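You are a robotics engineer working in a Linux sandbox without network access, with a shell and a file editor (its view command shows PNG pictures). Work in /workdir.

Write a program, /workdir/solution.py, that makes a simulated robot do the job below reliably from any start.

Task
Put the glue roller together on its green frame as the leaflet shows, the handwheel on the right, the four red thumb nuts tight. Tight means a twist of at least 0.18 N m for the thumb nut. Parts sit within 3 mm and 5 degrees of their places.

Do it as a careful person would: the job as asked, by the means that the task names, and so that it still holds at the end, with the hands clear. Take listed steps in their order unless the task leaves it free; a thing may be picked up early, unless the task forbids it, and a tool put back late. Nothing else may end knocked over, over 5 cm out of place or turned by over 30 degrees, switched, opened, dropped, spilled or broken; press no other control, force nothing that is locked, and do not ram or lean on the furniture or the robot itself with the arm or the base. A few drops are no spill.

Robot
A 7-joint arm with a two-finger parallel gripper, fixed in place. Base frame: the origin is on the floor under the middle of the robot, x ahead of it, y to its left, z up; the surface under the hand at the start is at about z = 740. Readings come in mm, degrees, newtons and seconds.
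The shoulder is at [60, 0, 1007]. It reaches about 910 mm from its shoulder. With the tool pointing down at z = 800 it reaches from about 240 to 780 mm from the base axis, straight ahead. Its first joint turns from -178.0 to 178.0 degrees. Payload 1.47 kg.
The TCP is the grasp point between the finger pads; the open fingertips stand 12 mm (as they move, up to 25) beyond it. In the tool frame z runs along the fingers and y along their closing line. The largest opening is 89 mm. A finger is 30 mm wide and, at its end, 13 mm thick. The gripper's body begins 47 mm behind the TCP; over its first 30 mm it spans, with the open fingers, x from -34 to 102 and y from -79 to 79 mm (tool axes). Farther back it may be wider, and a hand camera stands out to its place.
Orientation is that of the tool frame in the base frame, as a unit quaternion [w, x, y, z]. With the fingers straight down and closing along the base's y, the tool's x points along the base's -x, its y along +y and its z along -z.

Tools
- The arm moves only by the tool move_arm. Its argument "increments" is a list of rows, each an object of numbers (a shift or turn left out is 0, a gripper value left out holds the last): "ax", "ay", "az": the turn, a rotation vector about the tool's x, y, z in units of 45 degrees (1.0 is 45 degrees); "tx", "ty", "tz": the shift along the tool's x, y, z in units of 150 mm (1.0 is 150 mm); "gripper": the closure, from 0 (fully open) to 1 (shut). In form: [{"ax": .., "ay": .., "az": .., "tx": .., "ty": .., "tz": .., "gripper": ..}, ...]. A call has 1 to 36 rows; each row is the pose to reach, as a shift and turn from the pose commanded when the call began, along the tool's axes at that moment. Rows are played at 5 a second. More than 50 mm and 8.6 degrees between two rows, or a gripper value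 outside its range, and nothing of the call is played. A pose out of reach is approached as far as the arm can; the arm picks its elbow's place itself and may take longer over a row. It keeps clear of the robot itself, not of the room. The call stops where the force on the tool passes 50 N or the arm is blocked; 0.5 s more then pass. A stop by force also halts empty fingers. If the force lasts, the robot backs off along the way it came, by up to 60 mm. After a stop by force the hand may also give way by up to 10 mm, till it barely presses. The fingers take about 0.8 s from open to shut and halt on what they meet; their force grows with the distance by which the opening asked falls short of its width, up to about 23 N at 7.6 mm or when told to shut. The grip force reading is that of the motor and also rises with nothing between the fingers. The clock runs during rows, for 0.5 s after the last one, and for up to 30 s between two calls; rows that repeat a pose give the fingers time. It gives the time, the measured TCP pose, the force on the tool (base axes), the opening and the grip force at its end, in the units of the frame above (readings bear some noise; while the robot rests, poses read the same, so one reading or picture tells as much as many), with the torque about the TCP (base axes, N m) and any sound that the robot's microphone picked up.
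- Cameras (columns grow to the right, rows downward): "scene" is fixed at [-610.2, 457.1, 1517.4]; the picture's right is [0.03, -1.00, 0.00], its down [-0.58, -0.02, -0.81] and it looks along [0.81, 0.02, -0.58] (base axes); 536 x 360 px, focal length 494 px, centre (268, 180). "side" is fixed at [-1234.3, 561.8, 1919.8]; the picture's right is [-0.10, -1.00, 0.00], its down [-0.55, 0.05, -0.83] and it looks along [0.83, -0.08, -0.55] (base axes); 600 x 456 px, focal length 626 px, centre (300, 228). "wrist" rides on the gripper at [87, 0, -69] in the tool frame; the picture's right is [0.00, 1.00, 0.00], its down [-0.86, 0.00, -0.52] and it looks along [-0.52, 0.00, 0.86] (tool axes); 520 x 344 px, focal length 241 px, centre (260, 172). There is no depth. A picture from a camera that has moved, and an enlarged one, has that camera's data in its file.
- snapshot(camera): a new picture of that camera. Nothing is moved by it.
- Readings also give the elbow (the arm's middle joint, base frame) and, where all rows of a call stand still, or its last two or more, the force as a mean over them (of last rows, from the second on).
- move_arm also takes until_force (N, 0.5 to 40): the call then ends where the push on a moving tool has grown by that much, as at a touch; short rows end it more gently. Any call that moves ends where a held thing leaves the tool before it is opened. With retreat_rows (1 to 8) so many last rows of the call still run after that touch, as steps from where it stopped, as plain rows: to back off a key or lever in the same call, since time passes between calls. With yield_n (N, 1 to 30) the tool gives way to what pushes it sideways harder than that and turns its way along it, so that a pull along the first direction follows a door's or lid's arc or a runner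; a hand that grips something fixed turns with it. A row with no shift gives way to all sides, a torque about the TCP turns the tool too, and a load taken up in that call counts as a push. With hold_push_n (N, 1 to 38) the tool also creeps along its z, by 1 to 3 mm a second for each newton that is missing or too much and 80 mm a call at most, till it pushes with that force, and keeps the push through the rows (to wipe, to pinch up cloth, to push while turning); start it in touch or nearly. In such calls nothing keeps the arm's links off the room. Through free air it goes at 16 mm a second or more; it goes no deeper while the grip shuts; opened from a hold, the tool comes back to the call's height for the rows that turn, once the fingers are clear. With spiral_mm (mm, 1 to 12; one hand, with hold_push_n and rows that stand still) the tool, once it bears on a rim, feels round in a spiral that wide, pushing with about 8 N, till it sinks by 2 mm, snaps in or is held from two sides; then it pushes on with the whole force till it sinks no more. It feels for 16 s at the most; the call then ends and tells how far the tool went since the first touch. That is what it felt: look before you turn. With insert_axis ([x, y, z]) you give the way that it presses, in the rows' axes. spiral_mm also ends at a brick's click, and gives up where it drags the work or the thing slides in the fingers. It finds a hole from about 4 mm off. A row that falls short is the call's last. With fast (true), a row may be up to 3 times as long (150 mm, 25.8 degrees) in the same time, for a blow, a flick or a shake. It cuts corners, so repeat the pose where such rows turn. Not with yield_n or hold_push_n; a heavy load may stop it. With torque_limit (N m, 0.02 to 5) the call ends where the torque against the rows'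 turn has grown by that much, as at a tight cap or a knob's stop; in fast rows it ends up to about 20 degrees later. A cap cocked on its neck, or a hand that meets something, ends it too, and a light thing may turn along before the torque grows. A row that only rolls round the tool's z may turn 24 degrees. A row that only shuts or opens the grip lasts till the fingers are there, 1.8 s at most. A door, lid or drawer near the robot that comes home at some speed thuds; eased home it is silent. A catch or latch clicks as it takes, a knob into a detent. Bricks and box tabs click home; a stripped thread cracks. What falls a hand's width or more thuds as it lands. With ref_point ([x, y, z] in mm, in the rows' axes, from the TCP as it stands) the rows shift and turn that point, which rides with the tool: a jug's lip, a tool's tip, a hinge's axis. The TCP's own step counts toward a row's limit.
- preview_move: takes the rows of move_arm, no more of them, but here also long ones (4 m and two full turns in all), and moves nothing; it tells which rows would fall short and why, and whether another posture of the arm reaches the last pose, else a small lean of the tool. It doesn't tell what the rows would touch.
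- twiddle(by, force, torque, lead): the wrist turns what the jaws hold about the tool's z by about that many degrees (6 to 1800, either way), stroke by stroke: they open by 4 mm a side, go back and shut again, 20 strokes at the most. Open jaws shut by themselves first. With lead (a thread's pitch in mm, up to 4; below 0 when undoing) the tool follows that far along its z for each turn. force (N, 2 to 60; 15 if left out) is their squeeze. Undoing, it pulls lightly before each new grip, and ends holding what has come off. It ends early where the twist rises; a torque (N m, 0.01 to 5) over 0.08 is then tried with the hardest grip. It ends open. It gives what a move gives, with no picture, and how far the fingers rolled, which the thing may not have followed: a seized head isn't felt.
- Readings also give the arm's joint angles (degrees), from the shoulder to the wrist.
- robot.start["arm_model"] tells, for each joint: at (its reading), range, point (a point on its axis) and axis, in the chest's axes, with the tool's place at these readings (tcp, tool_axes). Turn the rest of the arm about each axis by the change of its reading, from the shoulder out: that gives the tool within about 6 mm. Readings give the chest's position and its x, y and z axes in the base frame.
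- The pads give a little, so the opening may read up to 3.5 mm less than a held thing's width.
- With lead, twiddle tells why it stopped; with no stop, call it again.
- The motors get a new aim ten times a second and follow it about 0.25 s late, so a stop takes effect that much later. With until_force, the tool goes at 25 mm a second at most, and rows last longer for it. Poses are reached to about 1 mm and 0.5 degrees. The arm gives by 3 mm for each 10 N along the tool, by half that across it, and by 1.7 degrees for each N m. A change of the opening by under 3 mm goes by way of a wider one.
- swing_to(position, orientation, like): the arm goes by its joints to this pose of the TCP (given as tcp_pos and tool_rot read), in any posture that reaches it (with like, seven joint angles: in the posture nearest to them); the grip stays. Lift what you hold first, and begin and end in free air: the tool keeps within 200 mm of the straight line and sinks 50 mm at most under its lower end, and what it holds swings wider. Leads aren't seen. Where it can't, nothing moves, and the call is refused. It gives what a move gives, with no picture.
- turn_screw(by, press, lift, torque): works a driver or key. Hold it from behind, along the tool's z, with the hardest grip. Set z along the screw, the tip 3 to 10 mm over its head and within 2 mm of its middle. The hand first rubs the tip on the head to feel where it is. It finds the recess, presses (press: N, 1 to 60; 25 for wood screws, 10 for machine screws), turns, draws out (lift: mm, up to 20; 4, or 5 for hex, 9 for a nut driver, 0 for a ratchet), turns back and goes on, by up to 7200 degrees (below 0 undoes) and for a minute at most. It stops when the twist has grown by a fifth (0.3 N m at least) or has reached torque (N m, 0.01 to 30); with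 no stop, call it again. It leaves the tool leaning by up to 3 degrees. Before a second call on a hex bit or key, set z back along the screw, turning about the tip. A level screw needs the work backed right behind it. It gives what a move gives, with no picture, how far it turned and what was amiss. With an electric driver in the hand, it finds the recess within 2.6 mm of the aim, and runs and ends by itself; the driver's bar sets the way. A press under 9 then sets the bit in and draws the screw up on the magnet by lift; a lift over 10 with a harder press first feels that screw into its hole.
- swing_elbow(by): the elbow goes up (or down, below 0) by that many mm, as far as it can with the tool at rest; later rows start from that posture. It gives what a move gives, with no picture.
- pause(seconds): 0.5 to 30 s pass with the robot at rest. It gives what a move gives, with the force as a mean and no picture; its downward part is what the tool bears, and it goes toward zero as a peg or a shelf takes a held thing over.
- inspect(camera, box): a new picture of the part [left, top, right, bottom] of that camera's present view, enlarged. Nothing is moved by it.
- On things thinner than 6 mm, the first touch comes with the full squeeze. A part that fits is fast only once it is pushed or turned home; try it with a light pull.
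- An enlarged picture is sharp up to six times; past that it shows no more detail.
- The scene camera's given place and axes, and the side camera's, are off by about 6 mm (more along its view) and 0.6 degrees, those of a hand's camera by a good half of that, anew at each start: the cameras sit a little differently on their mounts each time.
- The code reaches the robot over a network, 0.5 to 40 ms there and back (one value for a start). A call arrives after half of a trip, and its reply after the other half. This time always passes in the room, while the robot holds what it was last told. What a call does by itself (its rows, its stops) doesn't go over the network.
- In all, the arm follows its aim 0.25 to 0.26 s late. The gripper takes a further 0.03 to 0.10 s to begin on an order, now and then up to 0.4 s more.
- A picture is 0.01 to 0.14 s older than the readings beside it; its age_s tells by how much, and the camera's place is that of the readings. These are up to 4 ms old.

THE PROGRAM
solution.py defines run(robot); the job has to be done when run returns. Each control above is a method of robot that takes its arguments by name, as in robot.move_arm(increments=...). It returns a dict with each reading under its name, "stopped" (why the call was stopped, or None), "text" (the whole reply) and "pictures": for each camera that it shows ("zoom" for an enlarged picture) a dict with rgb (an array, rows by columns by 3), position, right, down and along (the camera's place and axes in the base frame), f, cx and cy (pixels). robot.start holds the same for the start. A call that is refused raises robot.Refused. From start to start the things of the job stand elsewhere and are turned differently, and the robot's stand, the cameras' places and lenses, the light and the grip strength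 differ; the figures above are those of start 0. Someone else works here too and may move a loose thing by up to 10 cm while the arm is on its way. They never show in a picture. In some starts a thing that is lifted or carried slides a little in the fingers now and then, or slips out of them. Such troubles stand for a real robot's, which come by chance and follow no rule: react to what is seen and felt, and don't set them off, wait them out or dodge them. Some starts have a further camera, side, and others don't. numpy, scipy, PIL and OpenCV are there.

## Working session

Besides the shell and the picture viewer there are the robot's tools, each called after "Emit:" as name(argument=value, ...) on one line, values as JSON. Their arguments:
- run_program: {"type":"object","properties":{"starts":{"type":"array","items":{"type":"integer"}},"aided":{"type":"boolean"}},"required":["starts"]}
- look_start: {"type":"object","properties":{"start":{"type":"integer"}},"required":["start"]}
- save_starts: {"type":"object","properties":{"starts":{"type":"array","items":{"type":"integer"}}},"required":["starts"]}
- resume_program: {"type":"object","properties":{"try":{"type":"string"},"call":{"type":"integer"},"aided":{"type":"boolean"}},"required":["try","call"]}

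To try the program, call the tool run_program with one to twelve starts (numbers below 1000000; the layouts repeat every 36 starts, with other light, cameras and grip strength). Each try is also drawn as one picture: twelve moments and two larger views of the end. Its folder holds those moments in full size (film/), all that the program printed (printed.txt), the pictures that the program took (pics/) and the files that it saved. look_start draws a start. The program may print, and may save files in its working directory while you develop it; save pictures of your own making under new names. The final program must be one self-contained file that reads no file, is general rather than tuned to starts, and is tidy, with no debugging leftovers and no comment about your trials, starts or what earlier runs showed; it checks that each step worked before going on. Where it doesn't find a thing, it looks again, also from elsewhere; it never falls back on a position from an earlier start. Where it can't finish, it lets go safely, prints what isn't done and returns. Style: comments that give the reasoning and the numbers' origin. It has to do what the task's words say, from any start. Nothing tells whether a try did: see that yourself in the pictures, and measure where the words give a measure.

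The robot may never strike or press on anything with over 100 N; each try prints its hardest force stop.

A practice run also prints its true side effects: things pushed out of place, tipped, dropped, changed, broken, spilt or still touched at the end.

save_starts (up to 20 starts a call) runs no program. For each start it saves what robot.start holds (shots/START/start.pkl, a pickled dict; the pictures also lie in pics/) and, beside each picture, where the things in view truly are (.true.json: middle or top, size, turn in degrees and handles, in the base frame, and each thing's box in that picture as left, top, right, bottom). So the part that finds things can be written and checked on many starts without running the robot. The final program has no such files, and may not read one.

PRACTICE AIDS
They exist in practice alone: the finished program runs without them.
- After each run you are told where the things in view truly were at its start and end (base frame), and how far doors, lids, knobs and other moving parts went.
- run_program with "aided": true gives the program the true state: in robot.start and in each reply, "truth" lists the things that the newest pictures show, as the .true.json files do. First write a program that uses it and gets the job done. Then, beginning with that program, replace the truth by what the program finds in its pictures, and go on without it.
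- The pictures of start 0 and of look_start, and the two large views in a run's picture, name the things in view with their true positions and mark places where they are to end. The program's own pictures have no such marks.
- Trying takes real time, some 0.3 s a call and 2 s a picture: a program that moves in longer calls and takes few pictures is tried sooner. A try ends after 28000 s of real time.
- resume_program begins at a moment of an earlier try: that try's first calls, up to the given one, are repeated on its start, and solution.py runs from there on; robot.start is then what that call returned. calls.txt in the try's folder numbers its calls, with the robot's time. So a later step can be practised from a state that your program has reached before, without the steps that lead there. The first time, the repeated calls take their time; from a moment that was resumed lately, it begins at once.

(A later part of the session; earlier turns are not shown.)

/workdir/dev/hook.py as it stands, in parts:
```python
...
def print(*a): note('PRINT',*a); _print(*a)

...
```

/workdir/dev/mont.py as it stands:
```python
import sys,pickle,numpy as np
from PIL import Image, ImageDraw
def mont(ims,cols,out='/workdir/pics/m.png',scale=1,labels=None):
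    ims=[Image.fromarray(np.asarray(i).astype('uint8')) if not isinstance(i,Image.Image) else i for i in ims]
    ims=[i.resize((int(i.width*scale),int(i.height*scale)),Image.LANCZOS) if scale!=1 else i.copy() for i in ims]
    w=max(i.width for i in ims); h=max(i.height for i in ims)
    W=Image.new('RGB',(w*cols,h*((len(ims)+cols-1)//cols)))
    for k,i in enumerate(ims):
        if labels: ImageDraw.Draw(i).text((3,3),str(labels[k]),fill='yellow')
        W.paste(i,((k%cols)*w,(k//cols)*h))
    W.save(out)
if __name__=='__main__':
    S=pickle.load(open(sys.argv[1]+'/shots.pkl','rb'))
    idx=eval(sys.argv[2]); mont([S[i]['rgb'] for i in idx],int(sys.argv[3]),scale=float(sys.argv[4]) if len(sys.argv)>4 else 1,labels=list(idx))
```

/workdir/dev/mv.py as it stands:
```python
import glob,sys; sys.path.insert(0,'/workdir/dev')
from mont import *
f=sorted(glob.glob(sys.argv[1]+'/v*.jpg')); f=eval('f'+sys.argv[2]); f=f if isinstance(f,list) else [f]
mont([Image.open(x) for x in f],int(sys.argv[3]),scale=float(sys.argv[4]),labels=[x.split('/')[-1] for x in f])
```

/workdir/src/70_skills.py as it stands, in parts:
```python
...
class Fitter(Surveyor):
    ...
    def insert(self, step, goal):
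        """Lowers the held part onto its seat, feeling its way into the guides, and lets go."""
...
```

Emit:
run_program(starts=[52,42,43,66], aided=true)

```text
start 52: the program ran to its end; ended at 447 s after 263 calls; force stops 0; side effects: none; picture: runs/021_start52/film.png
truly, at the start (base frame, mm): steel glue roller middle [329.0, 688.0, 778.0], turned -90.0 degrees; rubber roller middle [416.0, 700.0, 778.0], turned -90.0 degrees; glue trough middle [490.0, 648.0, 754.0], turned -89.0 degrees; feed table middle [280.0, 25.0, 756.0], turned 95.0 degrees; orange wiper bar middle [530.0, 420.0, 765.0], turned -90.0 degrees; brass bearing block middle [488.0, 404.0, 750.0], turned 150.0 degrees; white spacer block middle [328.0, 270.0, 777.0], turned 94.0 degrees; black bearing block middle [574.0, 323.0, 751.0], turned -65.0 degrees; bridge bar middle [510.0, 85.0, 761.0], turned -90.0 degrees; brass bearing block middle [616.0, 419.0, 750.0], turned -34.0 degrees; white spacer block middle [635.0, 195.0, 777.0], turned 105.0 degrees; black bearing block middle [394.0, -58.0, 751.0], turned 64.0 degrees; bridge bar middle [510.0, 35.0, 761.0], turned -90.0 degrees; thumb nut middle [466.0, 237.0, 748.0], turned 17.0 degrees; thumb nut middle [516.0, 196.0, 748.0], turned 72.0 degrees; thumb nut middle [635.0, 299.0, 748.0], turned 18.0 degrees
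truly, at the end (base frame, mm): steel glue roller middle [329.0, 688.0, 778.0], turned -90.0 degrees; rubber roller middle [416.0, 700.0, 778.0], turned -90.0 degrees; glue trough middle [490.0, 648.0, 754.0], turned -89.0 degrees; feed table middle [280.0, 25.0, 756.0], turned 95.0 degrees; orange wiper bar middle [530.0, 420.0, 765.0], turned -90.0 degrees; brass bearing block middle [410.0, 335.0, 780.0], turned 89.0 degrees; white spacer block middle [328.0, 270.0, 777.0], turned 94.0 degrees; black bearing block middle [574.0, 323.0, 751.0], turned -65.0 degrees; bridge bar middle [510.0, 85.0, 761.0], turned -90.0 degrees; brass bearing block middle [410.0, 505.0, 780.0], turned -90.0 degrees; white spacer block middle [635.0, 195.0, 777.0], turned 105.0 degrees; black bearing block middle [394.0, -58.0, 751.0], turned 64.0 degrees; bridge bar middle [510.0, 35.0, 761.0], turned -90.0 degrees; thumb nut middle [466.0, 237.0, 748.0], turned 17.0 degrees; thumb nut middle [516.0, 196.0, 748.0], turned 72.0 degrees; thumb nut middle [635.0, 299.0, 748.0], turned 18.0 degrees
brass bearing block: the arm was stopped: stopped in row 9: the held thing left the tool; the commanded pose is now the measured one
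glue trough: the arm fell short of a pose
glue trough: the arm fell short of a pose
glue trough: the arm fell short of a pose
glue trough: the arm fell short of a pose
glue trough: the arm fell short of a pose
glue trough: the arm fell short of a pose
glue trough: the arm fell short of a pose
glue trough: the arm fell short of a pose
Stopped: the glue trough could not be fitted. Not done: glue trough, steel glue roller, feed table, orange wiper bar, white spacer block, white spacer block, rubber roller, black bearing block, black bearing block, bridge bar, bridge bar, thumb nut, thumb nut, thumb nut, thumb nut
{'aside': 129, 'swings': 2, 'back': 113} 239 {'move_arm': (202, 144), 'snapshot': (2, 1), 'inspect': (57, 22), 'swing_elbow': (2, 1)}

start 42: the program ran to its end; ended at 1275 s after 434 calls; force stops 0; side effects: none; picture: runs/021_start42/film.png
truly, at the start (base frame, mm): steel glue roller middle [379.0, 438.0, 778.0], turned -90.0 degrees; rubber roller middle [466.0, 450.0, 778.0], turned -90.0 degrees; glue trough middle [546.0, 376.0, 754.0], turned -86.0 degrees; feed table middle [578.0, 4.0, 766.0], turned 43.0 degrees; orange wiper bar middle [580.0, 170.0, 765.0], turned -90.0 degrees; brass bearing block middle [660.0, -213.0, 750.0], turned -59.0 degrees; white spacer block middle [376.0, -31.0, 777.0], turned 102.0 degrees; black bearing block middle [355.0, 28.0, 751.0], turned -86.0 degrees; bridge bar middle [560.0, -165.0, 761.0], turned -90.0 degrees; brass bearing block middle [647.0, 109.0, 750.0], turned 159.0 degrees; white spacer block middle [675.0, 16.0, 777.0], turned 82.0 degrees; black bearing block middle [455.0, -334.0, 751.0], turned 77.0 degrees; bridge bar middle [560.0, -215.0, 761.0], turned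 -90.0 degrees; thumb nut middle [514.0, 16.0, 748.0], turned 20.0 degrees; thumb nut middle [559.0, -59.0, 749.0], turned -160.0 degrees; thumb nut middle [575.0, 37.0, 750.0], turned 18.0 degrees
truly, at the end (base frame, mm): steel glue roller middle [460.0, 160.0, 789.0], turned -90.0 degrees; rubber roller middle [380.0, 451.0, 778.0], turned -90.0 degrees; glue trough middle [461.0, 170.0, 766.0], turned -90.0 degrees; feed table middle [559.0, -91.0, 759.0], turned -177.0 degrees; orange wiper bar middle [580.0, 170.0, 765.0], turned -90.0 degrees; brass bearing block middle [460.0, 255.0, 780.0], turned 90.0 degrees; white spacer block middle [349.0, -338.0, 777.0], turned 30.0 degrees; black bearing block middle [572.0, -319.0, 751.0], turned 150.0 degrees; bridge bar middle [560.0, -165.0, 761.0], turned -90.0 degrees; brass bearing block middle [460.0, 85.0, 780.0], turned 90.0 degrees; white spacer block middle [675.0, 16.0, 777.0], turned 82.0 degrees; black bearing block middle [455.0, -334.0, 751.0], turned 77.0 degrees; bridge bar middle [560.0, -215.0, 761.0], turned -90.0 degrees; thumb nut middle [445.0, -98.0, 748.0], turned 59.0 degrees; thumb nut middle [559.0, -63.0, 751.0], turned -161.0 degrees; thumb nut middle [572.0, 38.0, 748.0], turned 17.0 degrees
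feed table: the arm was stopped: stopped in row 3: the held thing left the tool; the commanded pose is now the measured one
feed table: there is no room to take hold of the feed table and seat it
feed table: there is no room to take hold of the feed table and seat it
feed table: there is no room to take hold of the feed table and seat it
feed table: there is no room to take hold of the feed table and seat it
feed table: there is no room to take hold of the feed table and seat it
feed table: there is no room to take hold of the feed table and seat it
feed table: there is no room to take hold of the feed table and seat it
Stopped: the feed table could not be fitted. Not done: feed table, orange wiper bar, white spacer block, white spacer block, rubber roller, black bearing block, black bearing block, bridge bar, bridge bar, thumb nut, thumb nut, thumb nut, thumb nut
{'aside': 155, 'swings': 14, 'back': 123} 972 {'move_arm': (309, 391), 'snapshot': (2, 1), 'inspect': (109, 43), 'swing_elbow': (14, 6)}

start 43: the program ran to its end; ended at 2352 s after 844 calls; force stops 0; side effects: none; picture: runs/021_start43/film.png
truly, at the start (base frame, mm): steel glue roller middle [135.0, 543.0, 778.0], turned -45.0 degrees; rubber roller middle [188.0, 612.0, 778.0], turned -45.0 degrees; glue trough middle [270.0, 669.0, 754.0], turned -40.0 degrees; feed table middle [740.0, 68.0, 750.0], turned -130.0 degrees; orange wiper bar middle [467.0, 495.0, 765.0], turned -45.0 degrees; brass bearing block middle [234.0, 372.0, 750.0], turned -136.0 degrees; white spacer block middle [401.0, 222.0, 777.0], turned 71.0 degrees; black bearing block middle [485.0, 283.0, 751.0], turned 111.0 degrees; bridge bar middle [689.0, 244.0, 761.0], turned -45.0 degrees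; brass bearing block middle [462.0, 174.0, 750.0], turned -124.0 degrees; white spacer block middle [595.0, 234.0, 777.0], turned -113.0 degrees; black bearing block middle [597.0, 444.0, 751.0], turned -107.0 degrees; bridge bar middle [725.0, 208.0, 761.0], turned -45.0 degrees; thumb nut middle [537.0, 390.0, 748.0], turned 20.0 degrees; thumb nut middle [521.0, 243.0, 748.0], turned 26.0 degrees; thumb nut middle [634.0, 366.0, 748.0], turned 64.0 degrees
truly, at the end (base frame, mm): steel glue roller middle [390.0, 402.0, 789.0], turned -45.0 degrees; rubber roller middle [383.0, 409.0, 863.0], turned -45.0 degrees; glue trough middle [382.0, 411.0, 766.0], turned -45.0 degrees; feed table middle [326.0, 353.0, 816.0], turned -45.0 degrees; orange wiper bar middle [403.0, 429.0, 803.0], turned -45.0 degrees; brass bearing block middle [442.0, 350.0, 780.0], turned 135.0 degrees; white spacer block middle [322.0, 470.0, 827.0], turned 135.0 degrees; black bearing block middle [442.0, 350.0, 874.0], turned 135.0 degrees; bridge bar middle [323.0, 470.0, 889.0], turned -45.0 degrees; brass bearing block middle [322.0, 471.0, 780.0], turned -45.0 degrees; white spacer block middle [442.0, 350.0, 826.0], turned -45.0 degrees; black bearing block middle [322.0, 470.0, 874.0], turned -45.0 degrees; bridge bar middle [443.0, 350.0, 889.0], turned -45.0 degrees; thumb nut middle [465.0, 373.0, 902.0], turned 13.0 degrees; thumb nut middle [298.0, 447.0, 902.0], turned 19.0 degrees; thumb nut middle [345.0, 493.0, 902.0], turned 72.0 degrees
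The glue roller is together; the thumb nuts bore 0.30, 0.30, 0.30, 0.30 N m.
{'aside': 73, 'swings': 1, 'back': 83} 1158 {'move_arm': (657, 594), 'snapshot': (2, 1), 'inspect': (168, 65), 'swing_elbow': (1, 0), 'twiddle': (16, 391)}

start 66: the program ran to its end; ended at 1449 s after 714 calls; force stops 0; side effects: none; picture: runs/021_start66/film.png
truly, at the start (base frame, mm): steel glue roller middle [-6.0, 613.0, 778.0], turned -45.0 degrees; rubber roller middle [47.0, 683.0, 778.0], turned -45.0 degrees; glue trough middle [141.0, 695.0, 754.0], turned -45.0 degrees; feed table middle [363.0, 368.0, 757.0], turned -33.0 degrees; orange wiper bar middle [325.0, 566.0, 765.0], turned -45.0 degrees; brass bearing block middle [357.0, 232.0, 750.0], turned -40.0 degrees; white spacer block middle [594.0, 207.0, 777.0], turned -8.0 degrees; black bearing block middle [312.0, 535.0, 751.0], turned 54.0 degrees; bridge bar middle [548.0, 315.0, 761.0], turned -45.0 degrees; brass bearing block middle [642.0, 399.0, 750.0], turned 144.0 degrees; white spacer block middle [512.0, 498.0, 777.0], turned 137.0 degrees; black bearing block middle [447.0, 255.0, 751.0], turned -1.0 degrees; bridge bar middle [583.0, 279.0, 761.0], turned -45.0 degrees; thumb nut middle [405.0, 407.0, 748.0], turned 41.0 degrees; thumb nut middle [448.0, 358.0, 748.0], turned 41.0 degrees; thumb nut middle [422.0, 573.0, 748.0], turned -81.0 degrees
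truly, at the end (base frame, mm): steel glue roller middle [250.0, 472.0, 789.0], turned -45.0 degrees; rubber roller middle [47.0, 683.0, 778.0], turned -45.0 degrees; glue trough middle [240.0, 481.0, 766.0], turned 135.0 degrees; feed table middle [184.0, 424.0, 816.0], turned -45.0 degrees; orange wiper bar middle [563.0, 62.0, 757.0], turned -135.0 degrees; brass bearing block middle [181.0, 541.0, 780.0], turned -45.0 degrees; white spacer block middle [594.0, 207.0, 777.0], turned -8.0 degrees; black bearing block middle [312.0, 535.0, 751.0], turned 54.0 degrees; bridge bar middle [548.0, 315.0, 761.0], turned -45.0 degrees; brass bearing block middle [301.0, 421.0, 780.0], turned 135.0 degrees; white spacer block middle [512.0, 498.0, 777.0], turned 137.0 degrees; black bearing block middle [447.0, 255.0, 751.0], turned -1.0 degrees; bridge bar middle [583.0, 279.0, 761.0], turned -45.0 degrees; thumb nut middle [422.0, 573.0, 748.0], turned -81.0 degrees; thumb nut middle [511.0, 366.0, 748.0], turned 61.0 degrees
brass bearing block: the brass bearing block sticks 107 mm above its seat
brass bearing block: the brass bearing block slipped out of the fingers
feed table: the arm was stopped: stopped in row 5: the held thing left the tool; the commanded pose is now the measured one
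orange wiper bar: the wiper bar does not pass between the posts
orange wiper bar: the wiper bar does not pass between the posts
orange wiper bar: the wiper bar does not pass between the posts
orange wiper bar: the orange wiper bar sticks 4 mm above its seat
orange wiper bar: the wiper bar does not pass between the posts
orange wiper bar: the wiper bar does not pass between the posts
orange wiper bar: the orange wiper bar slipped out of the fingers
orange wiper bar: the wiper bar does not pass between the posts
Stopped: the orange wiper bar could not be fitted. Not done: orange wiper bar, white spacer block, white spacer block, rubber roller, black bearing block, black bearing block, bridge bar, bridge bar, thumb nut, thumb nut, thumb nut, thumb nut
{'aside': 207, 'swings': 24, 'back': 127} 701 {'move_arm': (550, 529), 'snapshot': (2, 1), 'inspect': (138, 52), 'swing_elbow': (24, 10)}
```

```bash
cd /workdir; grep -v '^#v' runs/021_start52/log.txt | cut -c1-520 | head -48
```

```text
elbow 122.18 -> 62.49
elbow 129.09 -> 67.47
found 22 lacks [] [-5.6, 0.1, 4.8, -0.3, 0.3, 0.0]
== brass bearing block 56.5
checkpoint 0 call 48 real 86
examined brass bearing block [-0.9, -0.6, -1.3, -0.2, 0.2, -0.2] 0.9 9 [0.9, 206.1, -1.3, 0.1, 0.3, -123.7]
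plan brass bearing block seat 18.04 3.5 20
last look [-0.3, -0.3, -0.0, 0.0, -0.0, 0.1] 0.95
STOP stopped in row 9: the held thing left the tool; the commanded pose is now the measured one gap 0.0 [615.9 419.3 859.4]
GO FAILED the arm was stopped: stopped in row 9: the held thing left the tool; the commanded pose is now the measured one from [616.04 419.8  803.66] (np.float64(236.35066575495148), array([ 0.18,  0.13, -0.  ])) to [616.28 419.62 858.87] (np.float64(236.3079794994266), array([ 0.19,  0.19, -0.  ])) posture (np.float64(0.9671546525474768), array(-19.23), np.float64(-272.1625637681815)) at [615.9 419.3 859.4] (np.float64(236.46180365877407), array([0.21, 0.15, 0.  ])) [30.9, 55.4, 12.9, 52.1, -11.2, 73.3, -15.0] [-0
PRINT brass bearing block: the arm was stopped: stopped in row 9: the held thing left the tool; the commanded pose is now the measured one
FIND ['brass bearing block'] -> [('brass bearing block', [24.5, 185.6, -0.0, 0.0, -0.0, -123.9], np.float64(0.96))]
examined brass bearing block [-0.8, -0.4, -0.1, 0.0, -0.0, 0.0] 0.93 1 [24.6, 186.5, -0.1, 0.0, -0.0, -123.9]
plan brass bearing block seat 15.03 8 20
last look [-0.0, -0.6, -0.0, 0.0, -0.0, -0.0] 0.94
in hand [-0.6, -0.1, 0.9, -0.0, 0.0, -0.1] 0.9 1
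fall 35.54
home [-0.91  0.18  0.  ]
home [0.59 0.18 0.  ]
home [-0.21  0.68  0.  ]
homed [ 0.99 -0.32  0.  ]
down [-0.2, -0.2, 111.9, -0.2, 0.2, 0.0] [-0.2  1.2 -0.9]
down [-0.4, -0.2, 35.2, -0.2, 0.2, 0.0] [ 0.27  0.05 -0.74]
seat [-0.3, 0.1, 0.1, 0.1, 0.4, -0.0] 0.91 2
== brass bearing block 245.1
checkpoint 1 call 132 real 163
examined brass bearing block [-0.6, -0.7, -0.0, 0.0, 0.0, -0.0] 0.92 1 [15.8, 78.4, -0.0, 0.0, -0.0, -119.8]
plan brass bearing block seat 21.36 3.5 20
last look [-0.3, 0.2, -0.0, 0.0, -0.0, -0.0] 0.94
in hand [-1.4, -0.3, 0.9, 0.0, 0.3, 0.1] 0.93 1
fall 28.72
home [-0.87 -0.58  0.  ]
home [-0.17  0.22  0.  ]
home [ 0.63 -0.38  0.  ]
homed [0.13 0.62 0.  ]
down [0.9, -0.5, 115.1, -0.2, 0.0, -0.1] [ 0.  -0.4 -0.5]
down [0.6, 0.2, 114.8, -0.2, 0.1, -0.1] [-0.3 -0.5  0.8]
down [-0.2, 0.1, 28.8, -0.2, 0.0, -0.1] [ 0.38  0.18 -0.89]
seat [0.2, -0.2, 0.1, -0.1, 0.4, -0.5] 0.97 2
== glue trough 341.1
checkpoint 2 call 178 real 200
GO FAILED the arm fell short of a pose from [444.85 615.98 956.04] (np.float64(209.97018947464463), array([ 0.02, 14.18,  0.  ])) to [ 480.61  546.42 1012.33] (np.float64(90.0), array([  0. , -12.8,   0. ])) posture (np.float64(0.9522882420280318), array(139.64), np.float64(-225.84997078977048)) at [451.1 594.4 967.1] (np.float64(181.26298207272507), array([-0.14,  7.8 ,  0.  ])) [55.6, 60.7, 14.0, 25.8, -19.0, 90.2, 60.3] [0.6 0.4 0.5] 88.9
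PRINT glue trough: the arm fell short of a pose
GO FAILED the arm fell short of a pose from [445.34 615.69 955.66] (np.float64(209.95620035121854), array([-0.01, 14.19, -0.  ])) to [435.22 609.58 954.58] (np.float64(29.999999999999996), array([ -0. , -12.8,   0. ])) posture (np.float64(0.9533479166809696), array(-148.88), np.float64(-245.55199608677145)) at [438.7 610.6 954. ] (np.float64(267.8901955573645), array([ 0.3,  5.6, -0. ])) [52.4, 65.2, 27.6, 20.9, -22.8, 90.8, -25.8] [0.4 0.2 0.3] 88.9
PRINT glue trough: the arm fell short of a pose
GO FAILED the arm fell short of a pose from [470.31 596.29 955.7 ] (np.float64(255.05278162816978), array([-0.02, 14.19, -0.  ])) to [ 480.61  546.42 1012.33] (np.float64(90.0), array([  0. , -12.8,   0. ])) posture (np.float64(0.9522882420280318), array(139.64), np.float64(-225.84997078977048)) at [469.2 570.9 975.6] (np.float64(190.79369993961706), array([-0.17,  4.28,  0.  ])) [52.0, 58.4, 13.0, 28.1, -14.1, 91.0, 47.1] [1.  0.2 0.4] 88.9
PRINT glue trough: the arm fell short of a pose
GO FAILED the arm fell short of a pose from [445.54 615.51 955.88] (np.float64(210.02911410656912), array([-0.03, 14.18, -0.  ])) to [435.22 609.58 954.58] (np.float64(29.999999999999996), array([ -0. , -12.8,   0. ])) posture (np.float64(0.9533479166809696), array(-148.88), np.float64(-245.55199608677145)) at [438.4 609.2 953.3] (np.float64(-89.59451139156252), array([0.26, 5.27, 0.  ])) [51.9, 65.1, 29.2, 21.4, -24.2, 91.0, -28.0] [0.  0.6 0.6] 88.9
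```

```bash
cd /workdir; grep -v '^#v\|^home \|^elbow' runs/021_start66/log.txt | cut -c1-250
```

```text
found 22 lacks [] [-2.7, 1.2, -0.9, 0.1, -0.2, -0.1]
== brass bearing block 67.8
checkpoint 0 call 57 real 96
examined brass bearing block [-0.1, -0.1, 0.0, 0.0, 0.0, 0.3] 0.95 1 [258.5, -92.8, -0.1, -0.0, 0.0, -174.6]
plan brass bearing block seat 14.87 8 20
last look [0.6, -0.3, -0.0, 0.0, 0.0, -0.0] 0.96
in hand [0.1, 0.1, 0.9, -0.0, -0.1, -0.0] 0.89 1
fall 34.43
homed [-0.95  0.19  0.  ]
down [1.0, 0.5, 35.0, 0.1, 0.0, 0.1] [0.86 0.74 0.14]
seat [-0.6, 0.2, 0.3, -0.2, 0.6, -0.4] 0.98 2
== brass bearing block 176.7
checkpoint 1 call 95 real 142
examined brass bearing block [0.5, -0.7, -0.8, 0.5, 0.6, -0.2] 0.89 9 [341.9, 226.7, -0.8, 0.9, -0.6, -171.0]
plan brass bearing block seat 28.36 8 20
last look [0.1, -0.0, 0.0, -0.0, -0.0, 0.2] 0.95
in hand [4.0, 0.1, -2.5, 0.1, -7.4, -0.1] 0.81 1
fall 41.29
homed [-0.05  0.22  0.  ]
down [0.3, -1.1, 114.8, 0.4, 0.3, 0.2] [-0.85 -0.28 -0.1 ]
down [0.2, 1.0, 113.3, 0.2, -0.2, 0.6] [-2.55 -0.71 -1.4 ]
down [0.2, 2.0, 112.0, 0.4, -0.1, -0.1] [ 0.07 -0.35  0.3 ]
down [0.2, 2.6, 110.9, 0.4, -0.1, -0.1] [-0.57 -1.13 -0.5 ]
down [0.1, 2.4, 108.2, 0.4, -0.1, -0.1] [-0.28 -0.85 -1.2 ]
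down [0.3, 2.2, 107.4, 0.2, -0.2, -0.0] [-0.35 -0.64  0.2 ]
down [0.4, 2.4, 106.9, 0.3, -0.1, -0.2] [0.5  0.35 1.8 ]
PRINT brass bearing block: the brass bearing block sticks 107 mm above its seat
STOP stopped in row 15: the held thing left the tool; the commanded pose is now the measured one gap 0.0 [624.9 373.3 812. ]
PRINT brass bearing block: the brass bearing block slipped out of the fingers
FIND ['brass bearing block'] -> [('brass bearing block', [343.7, 221.3, -0.0, -0.0, 0.0, -170.8], np.float64(0.89))]
examined brass bearing block [0.8, -0.7, -0.0, -0.0, 0.0, 0.4] 0.92 9 [342.8, 221.8, -0.1, -0.0, 0.0, -170.3]
plan brass bearing block seat 28.43 8 20
last look [0.1, -0.0, 0.0, -0.0, 0.0, -0.1] 0.98
in hand [-0.2, 0.3, 1.3, 0.1, -0.7, -0.1] 0.84 1
fall 37.29
homed [ 0.8  -0.38  0.  ]
down [-0.9, 0.9, 114.8, 0.5, -0.1, 0.2] [-0.14 -0.28 -0.7 ]
down [0.3, -0.9, 57.7, 0.2, 0.1, 0.2] [-1.56 -0.85 -0.7 ]
down [0.2, -0.9, 37.6, 0.2, 0.1, 0.2] [-0.28 -0.05 -1.14]
seat [0.0, 0.2, 0.5, -0.1, 0.6, -0.2] 0.96 2
== glue trough 473.2
checkpoint 2 call 247 real 263
examined glue trough [-0.1, 1.2, -3.5, 2.3, 0.1, -0.0] 0.72 1 [-221.3, 79.8, -3.4, 0.1, -3.6, -179.7]
plan glue trough seat 7.58 8 58
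last look [-0.2, 0.3, -0.0, 0.0, 0.0, -0.0] 0.61
in hand [-1.1, -0.8, 2.1, -0.0, -0.8, -0.1] 0.51 10
fall 0.0
homed [0.09 0.24 0.  ]
down [0.1, 0.6, 4.5, 0.4, -0.3, 0.5] [ 1.55  2.26 -1.8 ]
down [-0.6, 0.5, 1.1, 0.6, -0.2, 0.2] [1.94 2.62 1.58]
seat [-0.9, 0.5, -0.2, 1.7, -0.0, -0.1] 0.81 2
== steel glue roller 554.6
checkpoint 3 call 286 real 297
examined steel glue roller [0.2, -0.5, -0.0, -0.0, -0.0, 0.9] 0.79 1 [-279.8, -80.4, 38.0, 0.0, 0.0, 0.0]
examined feed table [-0.1, -0.0, -1.3, 0.8, 1.3, -0.0] 0.89 1 [164.8, 7.3, 5.9, -8.7, 0.7, -168.1]
plan feed table aside 9.68 8 11
last look [-0.6, -0.6, -0.1, -0.1, 0.1, -0.1] 0.91
FIND ['thumb nut', 'thumb nut'] -> [('thumb nut', [168.8, 64.5, -0.0, 0.0, 0.0, 56.6], np.float64(0.95)), ('thumb nut', [233.7, 59.9, -0.0, 0.0, 0.0, 59.1], np.float64(0.94))]
plan steel glue roller seat 8.76 8 44
last look [-0.3, -0.0, -0.0, -0.0, 0.0, -0.1] 0.65
in hand [0.7, -0.4, 0.5, -0.0, 0.2, 0.2] 0.83 1
fall 0.0
homed [-0.07 -0.55  0.  ]
down [0.3, 1.1, 0.3, 0.2, 0.2, -0.0] [ 0.07 -0.64 -4.6 ]
seat [0.7, 0.8, -0.1, 0.5, 0.1, 0.3] 0.78 2
== feed table 697.7
checkpoint 4 call 359 real 354
examined feed table [1.0, -0.9, 0.0, -0.0, -0.0, 0.0] 0.89 1 [235.0, -111.1, -0.1, -0.0, 0.0, -180.0]
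plan feed table seat 8.22 8 54
last look [-0.1, 0.1, -0.0, -0.0, -0.0, -0.0] 0.83
STOP stopped in row 5: the held thing left the tool; the commanded pose is now the measured one gap 0.0 [330.4 234.  964.2]
GO FAILED the arm was stopped: stopped in row 5: the held thing left the tool; the commanded pose is now the measured one from [327.93 234.99 847.83] (np.float64(134.96793005506944), array([-0.02,  0.02, -0.  ])) to [327.93 234.99 963.77] (np.float64
PRINT feed table: the arm was stopped: stopped in row 5: the held thing left the tool; the commanded pose is now the measured one
FIND ['feed table'] -> [('feed table', [239.5, -110.0, -1.1, 0.9, 2.0, 161.7], np.float64(0.89))]
examined feed table [-0.2, -0.3, 0.0, -0.0, 0.0, 0.1] 0.94 1 [239.8, -109.8, -1.1, 0.9, 2.0, 161.8]
plan feed table seat 8.22 8 54
last look [1.1, -0.0, -0.0, -0.0, 0.0, -0.1] 0.8
in hand [1.4, -0.4, 1.5, -0.1, -0.6, 0.1] 0.73 1
fall 0.0
homed [-0.05 -0.11  0.  ]
down [0.1, -0.3, 0.3, -0.2, -0.2, -0.2] [-0.5   0.35 -0.2 ]
seat [-0.5, 0.1, -0.6, 0.0, 0.3, -0.0] 0.97 2
== orange wiper bar 821.9
checkpoint 5 call 426 real 407
examined orange wiper bar [0.9, -0.2, -0.0, -0.0, 0.0, -0.0] 0.96 1 [-0.2, 120.1, 8.0, -0.0, 0.1, -180.0]
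plan orange wiper bar seat 7.09 8 6
last look [0.1, 0.3, 0.0, 0.0, -0.0, -0.0] 0.98
in hand [1.4, -1.1, -2.8, -0.2, 1.3, 0.1] 0.85 1
fall 0.0
PRINT orange wiper bar: the wiper bar does not pass between the posts
examined orange wiper bar [-0.5, -1.2, -0.0, -0.0, -0.0, 0.0] 0.97 1 [525.2, 15.5, -0.1, -0.0, -0.0, 90.0]
plan orange wiper bar seat 6.84 8 6
last look [-0.2, 0.3, 0.0, -0.0, -0.0, -0.1] 0.94
in hand [1.5, -0.9, -2.3, -0.2, 1.1, -0.0] 0.85 1
fall 0.0
PRINT orange wiper bar: the wiper bar does not pass between the posts
examined orange wiper bar [-1.4, 0.2, -0.0, 0.0, -0.0, 0.0] 0.96 1 [237.1, -96.9, -0.1, 0.0, 0.0, 150.0]
plan orange wiper bar seat 7.03 8 6
last look [-0.1, 0.2, 0.0, 0.0, -0.0, 0.0] 0.98
in hand [1.1, -0.6, -2.9, -0.2, 1.7, -0.0] 0.87 1
fall 0.54
PRINT orange wiper bar: the wiper bar does not pass between the posts
examined orange wiper bar [1.2, -0.3, -0.0, -0.0, -0.0, -0.3] 0.98 1 [524.3, -62.8, -0.1, -0.0, -0.0, 89.7]
plan orange wiper bar seat 6.86 8 6
last look [-0.2, 0.3, 0.0, -0.0, -0.0, 0.0] 0.96
in hand [1.1, -1.1, -2.9, -0.1, 1.4, -0.0] 0.9 1
fall 0.1
down [2.0, -0.7, 3.9, -0.2, -0.2, 0.1] [-2.12  1.84  0.8 ]
down [2.0, -1.0, 3.6, -0.1, -0.4, -0.0] [-1.7 -0.  -0.2]
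down [1.9, -0.1, 3.6, -0.0, -0.3, -0.0] [-1.2   0.35  0.8 ]
down [2.0, -0.4, 3.5, -0.1, -0.4, 0.1] [0.42 1.27 0.7 ]
down [1.9, -0.5, 3.5, -0.0, -0.3, 0.3] [-0.    0.57  0.2 ]
down [1.9, -0.4, 3.7, -0.2, -0.2, -0.0] [-0.92  0.21  1.4 ]
down [1.9, -0.3, 3.5, -0.2, -0.2, 0.1] [-0.28 -0.57  0.1 ]
PRINT orange wiper bar: the orange wiper bar sticks 4 mm above its seat
examined orange wiper bar [-1.0, 1.2, -0.0, 0.0, -0.0, -0.3] 0.97 1 [236.2, -97.5, -0.1, 0.0, 0.0, 149.7]
plan orange wiper bar seat 7.02 8 6
last look [-0.1, 0.3, 0.0, 0.0, -0.0, -0.0] 0.98
in hand [0.8, -1.0, -2.9, -0.1, 1.7, 0.1] 0.83 1
fall 0.06
PRINT orange wiper bar: the wiper bar does not pass between the posts
examined orange wiper bar [-2.7, -0.3, -0.0, -0.0, -0.0, 0.1] 0.98 1 [524.3, -66.7, -0.1, -0.0, -0.0, 90.1]
plan orange wiper bar seat 6.86 8 6
last look [-0.2, 0.2, 0.0, -0.0, -0.0, -0.0] 0.98
in hand [0.3, -0.8, -0.8, -0.1, 5.1, -0.1] 0.92 1
fall 0.0
PRINT orange wiper bar: the wiper bar does not pass between the posts
examined orange wiper bar [-1.1, -4.5, 1.1, -0.1, 0.3, 0.0] 0.92 1 [239.2, -92.7, 1.1, -0.4, -0.1, 150.0]
plan orange wiper bar seat 7.04 8 6
last look [0.6, 0.4, 0.0, -0.0, -0.0, -0.0] 0.94
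STOP stopped in row 9: the held thing left the tool; the commanded pose is now the measured one gap 0.2 [339.1 265.3 808.9]
PRINT orange wiper bar: the orange wiper bar slipped out of the fingers
FIND ['orange wiper bar'] -> [('orange wiper bar', [239.4, -91.3, 7.9, 0.0, -0.0, 150.7], np.float64(0.58))]
examined orange wiper bar [0.4, 1.6, -8.8, 2.3, 0.3, -0.9] 0.85 1 [238.3, -92.5, -0.9, 0.4, 3.1, 149.9]
plan orange wiper bar seat 7.19 8 6
last look [-0.7, -0.2, 0.0, -0.1, -0.0, -0.0] 0.93
in hand [1.1, -0.8, -2.1, -0.2, 1.7, -0.0] 0.9 1
fall 0.0
PRINT orange wiper bar: the wiper bar does not pass between the posts
PRINT Stopped: the orange wiper bar could not be fitted. Not done: orange wiper bar, white spacer block, white spacer block, rubber roller, black bearing block, black bearing block, bridge bar, bridge bar, thumb nut, thumb nut, thumb nut, thumb nut
```

```bash
cd /workdir; grep -v '^#v\|^home \|^elbow' runs/021_start42/log.txt | cut -c1-250 | awk '/== glue trough/{f=1} f' | head -70; echo; grep -v '^#v\|^home \|^elbow\|^checkp\|^last\|^fall\|^exam' runs/021_start43/log.txt | cut -c1-150
```

```text
== glue trough 287.3
checkpoint 2 call 151 real 196
examined glue trough [0.1, -0.3, -0.9, 0.2, -0.7, -0.1] 0.8 1 [-206.3, 85.8, -1.0, -1.0, -0.4, -176.5]
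plan glue trough aside 5.43 8 2
last look [-0.3, -0.6, 0.0, -0.0, -0.0, -0.0] 0.62
examined glue trough [-1.8, 3.4, -1.0, 1.2, 0.9, -0.2] 0.72 1 [488.6, 126.2, -0.7, 0.2, 1.6, 89.8]
plan glue trough seat 5.2 8 58
last look [0.7, 0.1, -0.0, 0.0, -0.0, -0.4] 0.54
in hand [-1.7, -0.2, 1.3, -0.1, -0.4, -0.0] 0.49 10
fall 0.0
homed [0.72 0.35 0.  ]
down [-0.7, -0.0, 1.2, 0.2, 0.2, -0.1] [-0.  -0.9 -0.3]
seat [0.3, -0.7, -1.4, 0.1, -0.1, -0.0] 0.8 2
== steel glue roller 419.8
checkpoint 3 call 213 real 251
examined steel glue roller [0.5, 0.4, -0.0, -0.0, -0.0, -0.0] 0.77 1 [-279.9, -80.1, 37.8, 0.0, -0.0, 0.1]
plan steel glue roller seat 8.77 8 44
last look [0.3, -0.1, 0.0, -0.0, -0.0, -0.3] 0.7
in hand [-2.3, 0.1, -0.0, -0.0, 0.1, -0.1] 0.76 1
fall 0.0
homed [ 0.51 -1.18  0.  ]
down [-0.4, 0.5, 5.3, 0.3, 0.1, 0.1] [ 0.   0.1 -5. ]
down [-0.2, 0.1, 0.7, 0.1, 0.2, -0.2] [-0.16  0.48 -3.26]
seat [-2.2, -0.5, -0.2, 0.0, 0.0, 0.1] 0.8 2
== feed table 497.6
checkpoint 4 call 250 real 283
examined feed table [-0.5, -0.3, -0.0, -0.0, 0.0, 0.1] 0.93 1 [166.1, 115.1, 15.3, -3.2, 19.0, 130.6]
examined black bearing block [-0.1, -0.2, -0.8, -0.4, 0.1, 0.3] 0.94 1 [141.5, -104.3, -0.8, 0.1, 0.6, -175.9]
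plan black bearing block aside 4.44 8 34
last look [0.1, 0.3, -0.0, 0.0, 0.0, 0.1] 0.98
examined thumb nut [-0.2, -0.8, -1.0, -1.6, 0.8, -1.1] 0.95 1 [154.6, 54.0, -0.9, -1.8, -1.1, 109.9]
plan thumb nut aside 8.86 8 26.2
last look [0.2, -0.7, -0.1, -0.0, -0.0, 0.7] 0.98
examined rubber roller [-0.4, -0.4, -0.0, 0.0, 0.0, -0.0] 0.92 1 [-279.8, 6.2, 37.9, -0.0, -0.0, 180.0]
plan rubber roller aside 4.05 8 44
last look [0.3, -0.0, -0.0, 0.0, -0.0, 0.1] 0.82
plan feed table aside 11.06 9 11
STOP stopped in row 3: the held thing left the tool; the commanded pose is now the measured one gap 28.8 [384.6 454.6 852.3]
GO FAILED the arm was stopped: stopped in row 3: the held thing left the tool; the commanded pose is now the measured one from [380.05 450.2  816.1 ] (np.float64(-89.91901657954148), array([-0.04,  0.12,  0.  ])) to [380.05 450.2  964.53] (np.float64
PRINT feed table: the arm was stopped: stopped in row 3: the held thing left the tool; the commanded pose is now the measured one
plan feed table aside 11.06 9 11
last look [0.3, -0.1, 0.1, 0.1, -0.0, -0.1] 0.89
FIND ['thumb nut', 'thumb nut'] -> [('thumb nut', [132.1, 111.9, 0.1, -0.0, -0.0, 107.5], np.float64(0.94))]
examined feed table [-2.5, 6.1, 9.9, -23.3, -0.9, 3.3] 0.85 1 [258.1, 98.5, 10.1, -18.8, 17.5, -85.4]
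examined white spacer block [-0.5, 0.0, -0.9, 0.2, 0.0, 0.8] 0.94 1 [201.5, -83.9, -0.9, 0.1, -0.2, -167.9]
plan white spacer block aside 2.67 8 20
last look [0.2, -0.3, -0.0, 0.0, 0.0, -0.1] 0.95
PRINT feed table: there is no room to take hold of the feed table and seat it
PRINT feed table: there is no room to take hold of the feed table and seat it
PRINT feed table: there is no room to take hold of the feed table and seat it
PRINT feed table: there is no room to take hold of the feed table and seat it
PRINT feed table: there is no room to take hold of the feed table and seat it
PRINT feed table: there is no room to take hold of the feed table and seat it
PRINT feed table: there is no room to take hold of the feed table and seat it
PRINT Stopped: the feed table could not be fitted. Not done: feed table, orange wiper bar, white spacer block, white spacer block, rubber roller, black bearing block, black bearing block, bridge bar, bridge bar, thumb nut, thumb nut, thumb nut, thumb

found 22 lacks [] [0.2, -0.3, 0.3, 0.2, 0.2, -0.0]
== brass bearing block 59.5
plan brass bearing block seat 15.06 8 20
in hand [-0.4, 0.2, 1.1, 0.0, -0.2, -0.2] 0.89 1
homed [0.35 0.34 0.  ]
down [0.7, -0.4, 35.4, 0.3, -0.1, 0.1] [ 0.15  0.18 -0.75]
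seat [0.1, -0.0, -0.1, -0.1, 0.7, -0.1] 0.97 2
== brass bearing block 168.0
plan brass bearing block aside 7.96 8 34
plan brass bearing block seat 15.32 8 20
in hand [0.6, 0.3, 0.7, 0.1, 0.1, -0.2] 0.88 1
homed [-0.48 -0.41  0.  ]
down [-0.3, 0.2, 35.9, -0.0, 0.1, -0.1] [-0.04  0.06 -0.42]
seat [0.1, 0.2, 0.1, 0.2, -0.5, 0.1] 0.94 2
== glue trough 310.4
plan glue trough aside 6.32 8 2
plan glue trough seat 6.56 8 58
in hand [-0.4, -0.5, 4.3, 0.0, -1.0, 0.3] 0.55 10
homed [-0.02 -0.15  0.  ]
down [-0.2, -0.7, -0.2, -0.2, 0.1, 0.1] [-0.09  0.29  0.07]
seat [0.4, -1.5, -0.6, -1.8, -0.0, -0.0] 0.82 2
== steel glue roller 436.3
plan steel glue roller seat 8.64 8 44
in hand [0.2, 0.4, 0.3, 0.0, 0.1, -0.0] 0.92 1
homed [0.09 0.89 0.  ]
down [-0.5, 0.2, 0.3, -0.2, -0.1, -0.1] [ 0.45  0.26 -1.48]
seat [-0.8, 0.2, 0.0, -1.2, 0.1, 0.1] 0.85 2
== feed table 496.9
plan feed table seat 9.06 5 54
in hand [0.2, -0.4, 0.5, 0.1, -0.4, 0.0] 0.92 1
homed [ 0.3  -0.03  0.  ]
down [0.0, -0.4, -0.3, -0.2, 0.3, -0.1] [-0.2  -1.    1.14]
seat [-0.8, -0.4, -1.4, -0.5, 0.3, 0.1] 0.97 2
== orange wiper bar 565.5
plan orange wiper bar seat 7.41 8 6
in hand [-0.2, -0.4, -1.5, -0.2, 1.3, 0.0] 0.95 1
down [0.5, -0.5, 2.4, -0.3, 0.1, 0.1] [-0.78  0.92 -0.  ]
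down [0.5, -0.2, 1.6, -0.3, -0.6, 0.1] [-0.71  0.42  0.2 ]
down [0.7, -0.3, 1.0, -0.2, -1.0, 0.2] [ 0.07 -0.21  1.3 ]
seat [-0.1, -0.3, -1.4, -0.5, 0.4, 0.0] 1.0 2
== white spacer block 655.8
plan white spacer block seat 2.84 8 20
in hand [-0.4, 0.0, 0.7, -0.3, 0.1, 0.1] 0.79 1
homed [0.01 0.33 0.  ]
down [-0.3, -0.2, 0.0, 0.1, 0.2, -0.1] [ 0.31 -0.83  2.45]
seat [-0.7, 0.1, -0.2, 0.1, 0.1, -0.2] 0.96 2
== white spacer block 734.8
plan white spacer block seat 2.8 8 20
in hand [0.1, 0.3, 0.5, 0.1, -0.1, 0.1] 0.85 1
homed [-0.02 -0.48  0.  ]
down [-0.4, 0.2, 95.5, -0.1, -0.1, -0.1] [-0.21 -0.92 -0.3 ]
down [0.0, -0.3, 0.5, -0.1, -0.1, -0.1] [-0.07  0.35 -0.  ]
seat [0.0, 0.0, -0.2, -0.0, -0.1, -0.1] 0.95 2
== rubber roller 810.6
plan rubber roller seat 4.54 8 44
in hand [0.1, -0.4, 0.5, -0.0, 0.1, -0.0] 0.97 1
homed [ 1.11 -0.61  0.  ]
down [-0.9, -0.3, -0.3, 0.2, -0.1, -0.0] [-0.11 -0.5  -1.39]
seat [-1.1, 0.1, -0.4, -0.1, 0.2, -0.1] 0.89 2
== black bearing block 878.5
plan black bearing block seat 6.74 8 20
in hand [-0.3, 0.2, 1.3, -0.2, -1.0, -0.1] 0.99 1
homed [ 0.24 -0.01  0.  ]
down [0.7, 0.2, 2.3, 0.3, 0.0, -0.1] [-0.19 -0.26 -0.13]
seat [0.2, -0.4, -0.3, -0.1, 0.6, 0.1] 0.99 2
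== black bearing block 952.9
plan black bearing block seat 14.79 3.5 20
in hand [-0.8, 0.1, 2.0, 0.1, -0.4, 0.1] 1.0 1
homed [0.08 0.25 0.  ]
down [-0.2, 0.7, 17.9, -0.1, 0.3, 0.2] [-0.64 -1.06 -0.2 ]
down [0.7, 0.9, -0.7, -0.1, 0.3, 0.2] [-0.35  0.04  0.35]
seat [0.0, -0.4, -0.7, -0.0, 0.7, 0.2] 0.99 2
== bridge bar 1035.0
plan bridge bar seat 8.43 5 20
in hand [-0.6, 0.3, 1.8, 0.0, -0.6, 0.1] 0.9 1
homed [0.55 0.23 0.  ]
down [0.2, 0.0, -1.2, -0.1, 0.0, -0.1] [ 0.34 -1.32  0.06]
seat [-0.5, -1.3, -0.3, -0.1, 0.8, -0.1] 0.99 2
== bridge bar 1107.1
plan bridge bar seat 8.42 5 20
in hand [0.0, 0.2, 0.1, 0.1, 0.2, 0.2] 0.96 1
homed [ 1.07 -0.    0.  ]
down [-0.1, -1.0, 0.4, -0.3, 0.1, 0.1] [ 0.37 -0.23  2.35]
seat [-0.7, -1.1, -0.6, 0.0, 0.8, 0.1] 0.99 2
== thumb nut 1177.8
plan thumb nut seat 7.31 8 26.2
in hand [-0.5, 0.1, 0.3, 0.1, 1.1, -0.1] 0.92 1
homed [-0.57  0.26  0.  ]
down [0.1, 0.1, 6.1, -0.2, 0.0, -0.2] [0.71 0.85 2.  ]
seat [0.1, -0.4, 5.2, -1.2, -0.2, 4.8] 0.99 2
twiddle None 1050.0 7 -1.5 None
twiddle None 900.0 6 -1.4 None
twiddle the twist at the wrist rose to the torque asked for 248.0 4 -0.7 None
seat [0.3, -0.2, -0.6, -1.0, -0.6, -9.3] 0.99 2
== thumb nut 1420.9
plan thumb nut seat 7.3 8 26.2
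in hand [-0.6, 0.1, 0.8, -0.2, -0.4, 0.0] 0.91 1
homed [-0.04 -0.4   0.  ]
down [-0.2, 0.4, 5.3, 0.0, 0.2, 0.0] [ 0.37 -1.35  1.93]
seat [-0.1, -0.4, 5.3, -1.1, 0.4, -1.0] 1.0 2
twiddle None 1060.0 7 -3.0 None
twiddle None 900.0 6 -3.3 None
twiddle the twist at the wrist rose to the torque asked for 263.0 5 -0.8 None
seat [-0.3, -0.2, -0.8, -1.0, 0.5, 0.3] 1.0 2
== thumb nut 1697.6
plan thumb nut seat 7.31 8 26.2
in hand [0.0, 0.4, 0.6, 0.3, -0.5, -0.0] 0.96 1
homed [0.89 0.07 0.  ]
down [0.8, -0.4, 16.0, 0.2, -0.2, 0.0] [ 0.14 -0.28  0.8 ]
down [-0.7, 0.4, 5.2, 0.2, -0.2, -0.1] [-1.06  0.64 -0.2 ]
seat [-0.0, -0.1, 5.1, -0.5, -0.2, 4.1] 0.99 2
twiddle None 1050.0 7 -2.6 None
twiddle None 900.0 6 -0.8 None
twiddle the twist at the wrist rose to the torque asked for 247.0 4 0.5 None
seat [0.2, 0.1, -0.8, -0.3, -0.7, -10.2] 0.99 2
== thumb nut 1962.2
plan thumb nut aside 8.81 8 26.2
plan thumb nut seat 7.19 8 26.2
in hand [-0.3, 0.1, 0.9, -0.3, -0.0, 0.0] 0.94 1
homed [0.42 0.47 0.  ]
down [0.1, 0.4, 5.4, 0.0, -0.2, 0.1] [ 0.07 -0.07  0.2 ]
seat [-0.2, -0.2, 5.2, -0.5, 0.4, -0.1] 0.99 2
twiddle None 1060.0 7 -1.9 None
twiddle None 900.0 6 -3.5 None
twiddle the twist at the wrist rose to the torque asked for 263.0 4 -0.6 None
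seat [0.2, -0.1, -0.7, -0.6, 0.2, 2.3] 0.99 2
twiddle the twist at the wrist rose to the torque asked for 2.0 2 0.1 None
twiddle the twist at the wrist rose to the torque asked for 1.0 2 -0.0 None
twiddle the twist at the wrist rose to the torque asked for 45.0 2 -0.2 None
twiddle the twist at the wrist rose to the torque asked for 2.0 2 0.3 None
PRINT The glue roller is together; the thumb nuts bore 0.30, 0.30, 0.30, 0.30 N m.
```

```bash
cd /workdir; grep -B1 -A1 '^#v' runs/021_start42/log.txt | grep -v '^--' | cut -c1-60 | sed -n '50,95p' | paste -sd' ' | cut -c1-1500; ls runs/021_start42/film; python dev/mv.py runs/021_start42 '[18:]' 4 0.72
```

```text
examined feed table [-0.5, -0.3, -0.0, -0.0, 0.0, 0.1] 0.93  #v 18 examined black bearing block [-0.1, -0.2, -0.8, -0.4, 0.1, 0 #v 19 plan black bearing block aside 4.44 8 34 last look [0.1, 0.3, -0.0, 0.0, 0.0, 0.1] 0.98 #v 20 examined thumb nut [-0.2, -0.8, -1.0, -1.6, 0.8, -1.1] 0.95  #v 21 plan thumb nut aside 8.86 8 26.2 last look [0.2, -0.7, -0.1, -0.0, -0.0, 0.7] 0.98 #v 22 examined rubber roller [-0.4, -0.4, -0.0, 0.0, 0.0, -0.0] 0. #v 23 plan rubber roller aside 4.05 8 44 last look [0.3, -0.0, -0.0, 0.0, -0.0, 0.1] 0.82 #v 24 plan feed table aside 11.06 9 11 last look [0.3, -0.1, 0.1, 0.1, -0.0, -0.1] 0.89 #v 25 elbow 135.68 -> 37.31 examined feed table [-2.5, 6.1, 9.9, -23.3, -0.9, 3.3] 0.85  #v 26 examined white spacer block [-0.5, 0.0, -0.9, 0.2, 0.0, 0.8] #v 27 plan white spacer block aside 2.67 8 20 last look [0.2, -0.3, -0.0, 0.0, 0.0, -0.1] 0.95 #v 28 PRINT feed table: there is no room to take hold of the feed 
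00_0s.png
01_29s.png
02_57s.png
03_128s.png
04_185s.png
05_264s.png
06_332s.png
07_465s.png
08_698s.png
09_964s.png
10_1090s.png
11_1275s.png
```

View /workdir/pics/m.png

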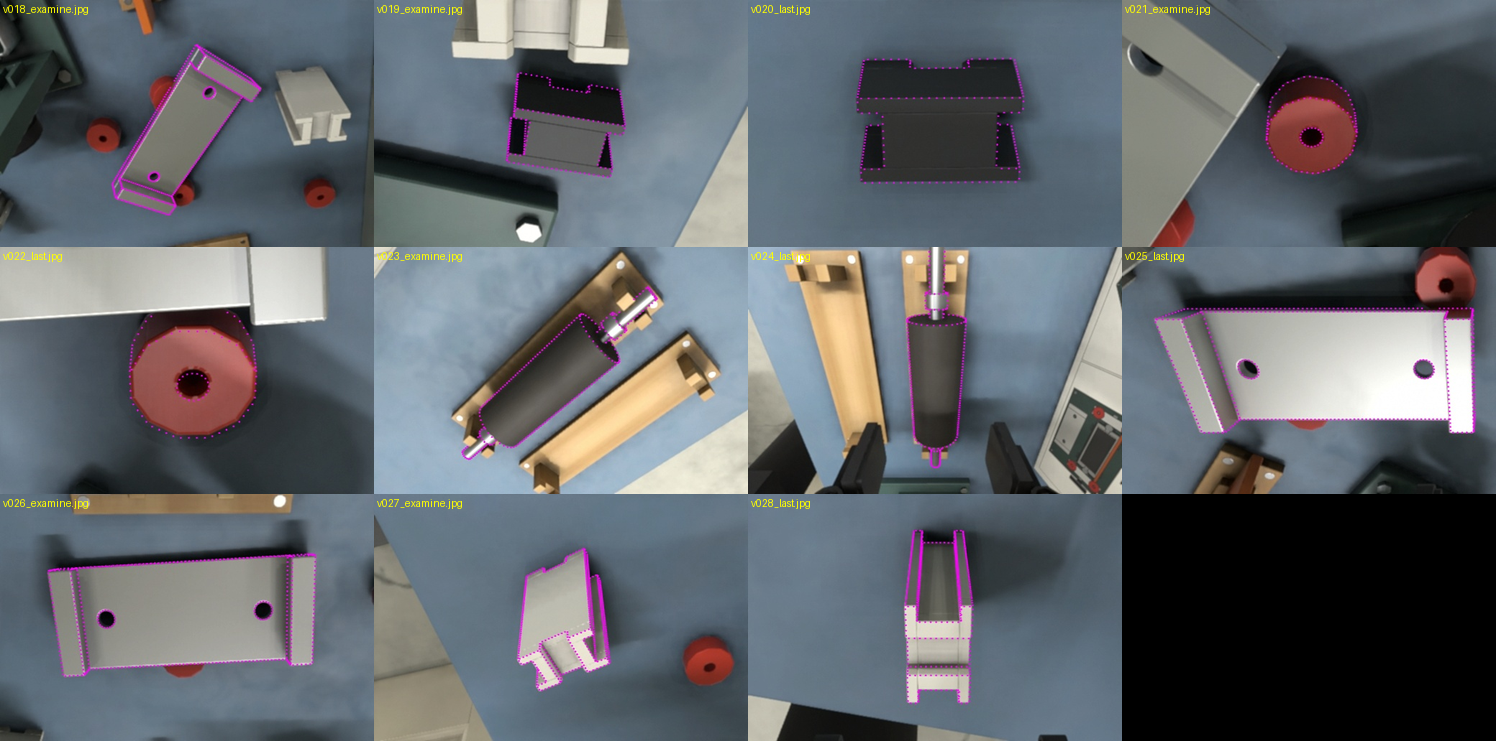

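```bash
cd /workdir; cat > dev/raw.py <<'E'
# raw.py RUN vNNN... -> montage of the raw pictures behind overlays
import sys,glob,cv2,numpy as np; sys.path.insert(0,'/workdir/dev')
from mont import *
d=sys.argv[1]; pics=glob.glob(d+'/pics/*zoom.png'); sm=lambda f:cv2.resize(cv2.imread(f),(52,34),interpolation=cv2.INTER_AREA).astype(float); small=np.array([sm(f) for f in pics]); out=[]
for n in sys.argv[4:]:
    v=glob.glob(f'{d}/v{int(n):03d}*')[0]; f=pics[np.abs(small-sm(v)).mean((1,2,3)).argmin()]; print(v,f); out+=[Image.open(f).convert('RGB'),Image.open(v)]
mont(out,int(sys.argv[2]),scale=float(sys.argv[3]))
E
grep -A1 'trough\|in hand' runs/021_start43/log.txt | grep -A1 'examined glue\|in hand' | cut -c1-50 | head -24 | paste -sd' '; ls runs/021_start43 | grep jpg | head -30 | paste -sd' '; python dev/raw.py runs/021_start43 2 1.45 12 14
```

```text
in hand [-0.4, 0.2, 1.1, 0.0, -0.2, -0.2] 0.89 1 #v 2 -- in hand [0.6, 0.3, 0.7, 0.1, 0.1, -0.2] 0.88 1 #v 8 -- examined glue trough [0.1, 1.0, -3.6, 2.6, 1.2, 0. #v 10 -- examined glue trough [-0.6, -1.5, -1.6, -3.8, -0.1 #v 12 -- in hand [-0.4, -0.5, 4.3, 0.0, -1.0, 0.3] 0.55 10 #v 14 -- in hand [0.2, 0.4, 0.3, 0.0, 0.1, -0.0] 0.92 1 #v 18 -- in hand [0.2, -0.4, 0.5, 0.1, -0.4, 0.0] 0.92 1 #v 22 -- in hand [-0.2, -0.4, -1.5, -0.2, 1.3, 0.0] 0.95 1 #v 26 --
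v000_examine.jpg v001_last.jpg v002_hold.jpg v003_seat.jpg v004_examine.jpg v005_last.jpg v006_examine.jpg v007_last.jpg v008_hold.jpg v009_seat.jpg v010_examine.jpg v011_last.jpg v012_examine.jpg v013_last.jpg v014_hold.jpg v015_seat.jpg v016_examine.jpg v017_last.jpg v018_hold.jpg v019_seat.jpg v020_examine.jpg v021_last.jpg v022_hold.jpg v023_seat.jpg v024_examine.jpg v025_last.jpg v026_hold.jpg v027_seat.jpg v028_examine.jpg v029_last.jpg
runs/021_start43/v012_examine.jpg runs/021_start43/pics/212_zoom.png
runs/021_start43/v014_hold.jpg runs/021_start43/pics/229_zoom.png
```

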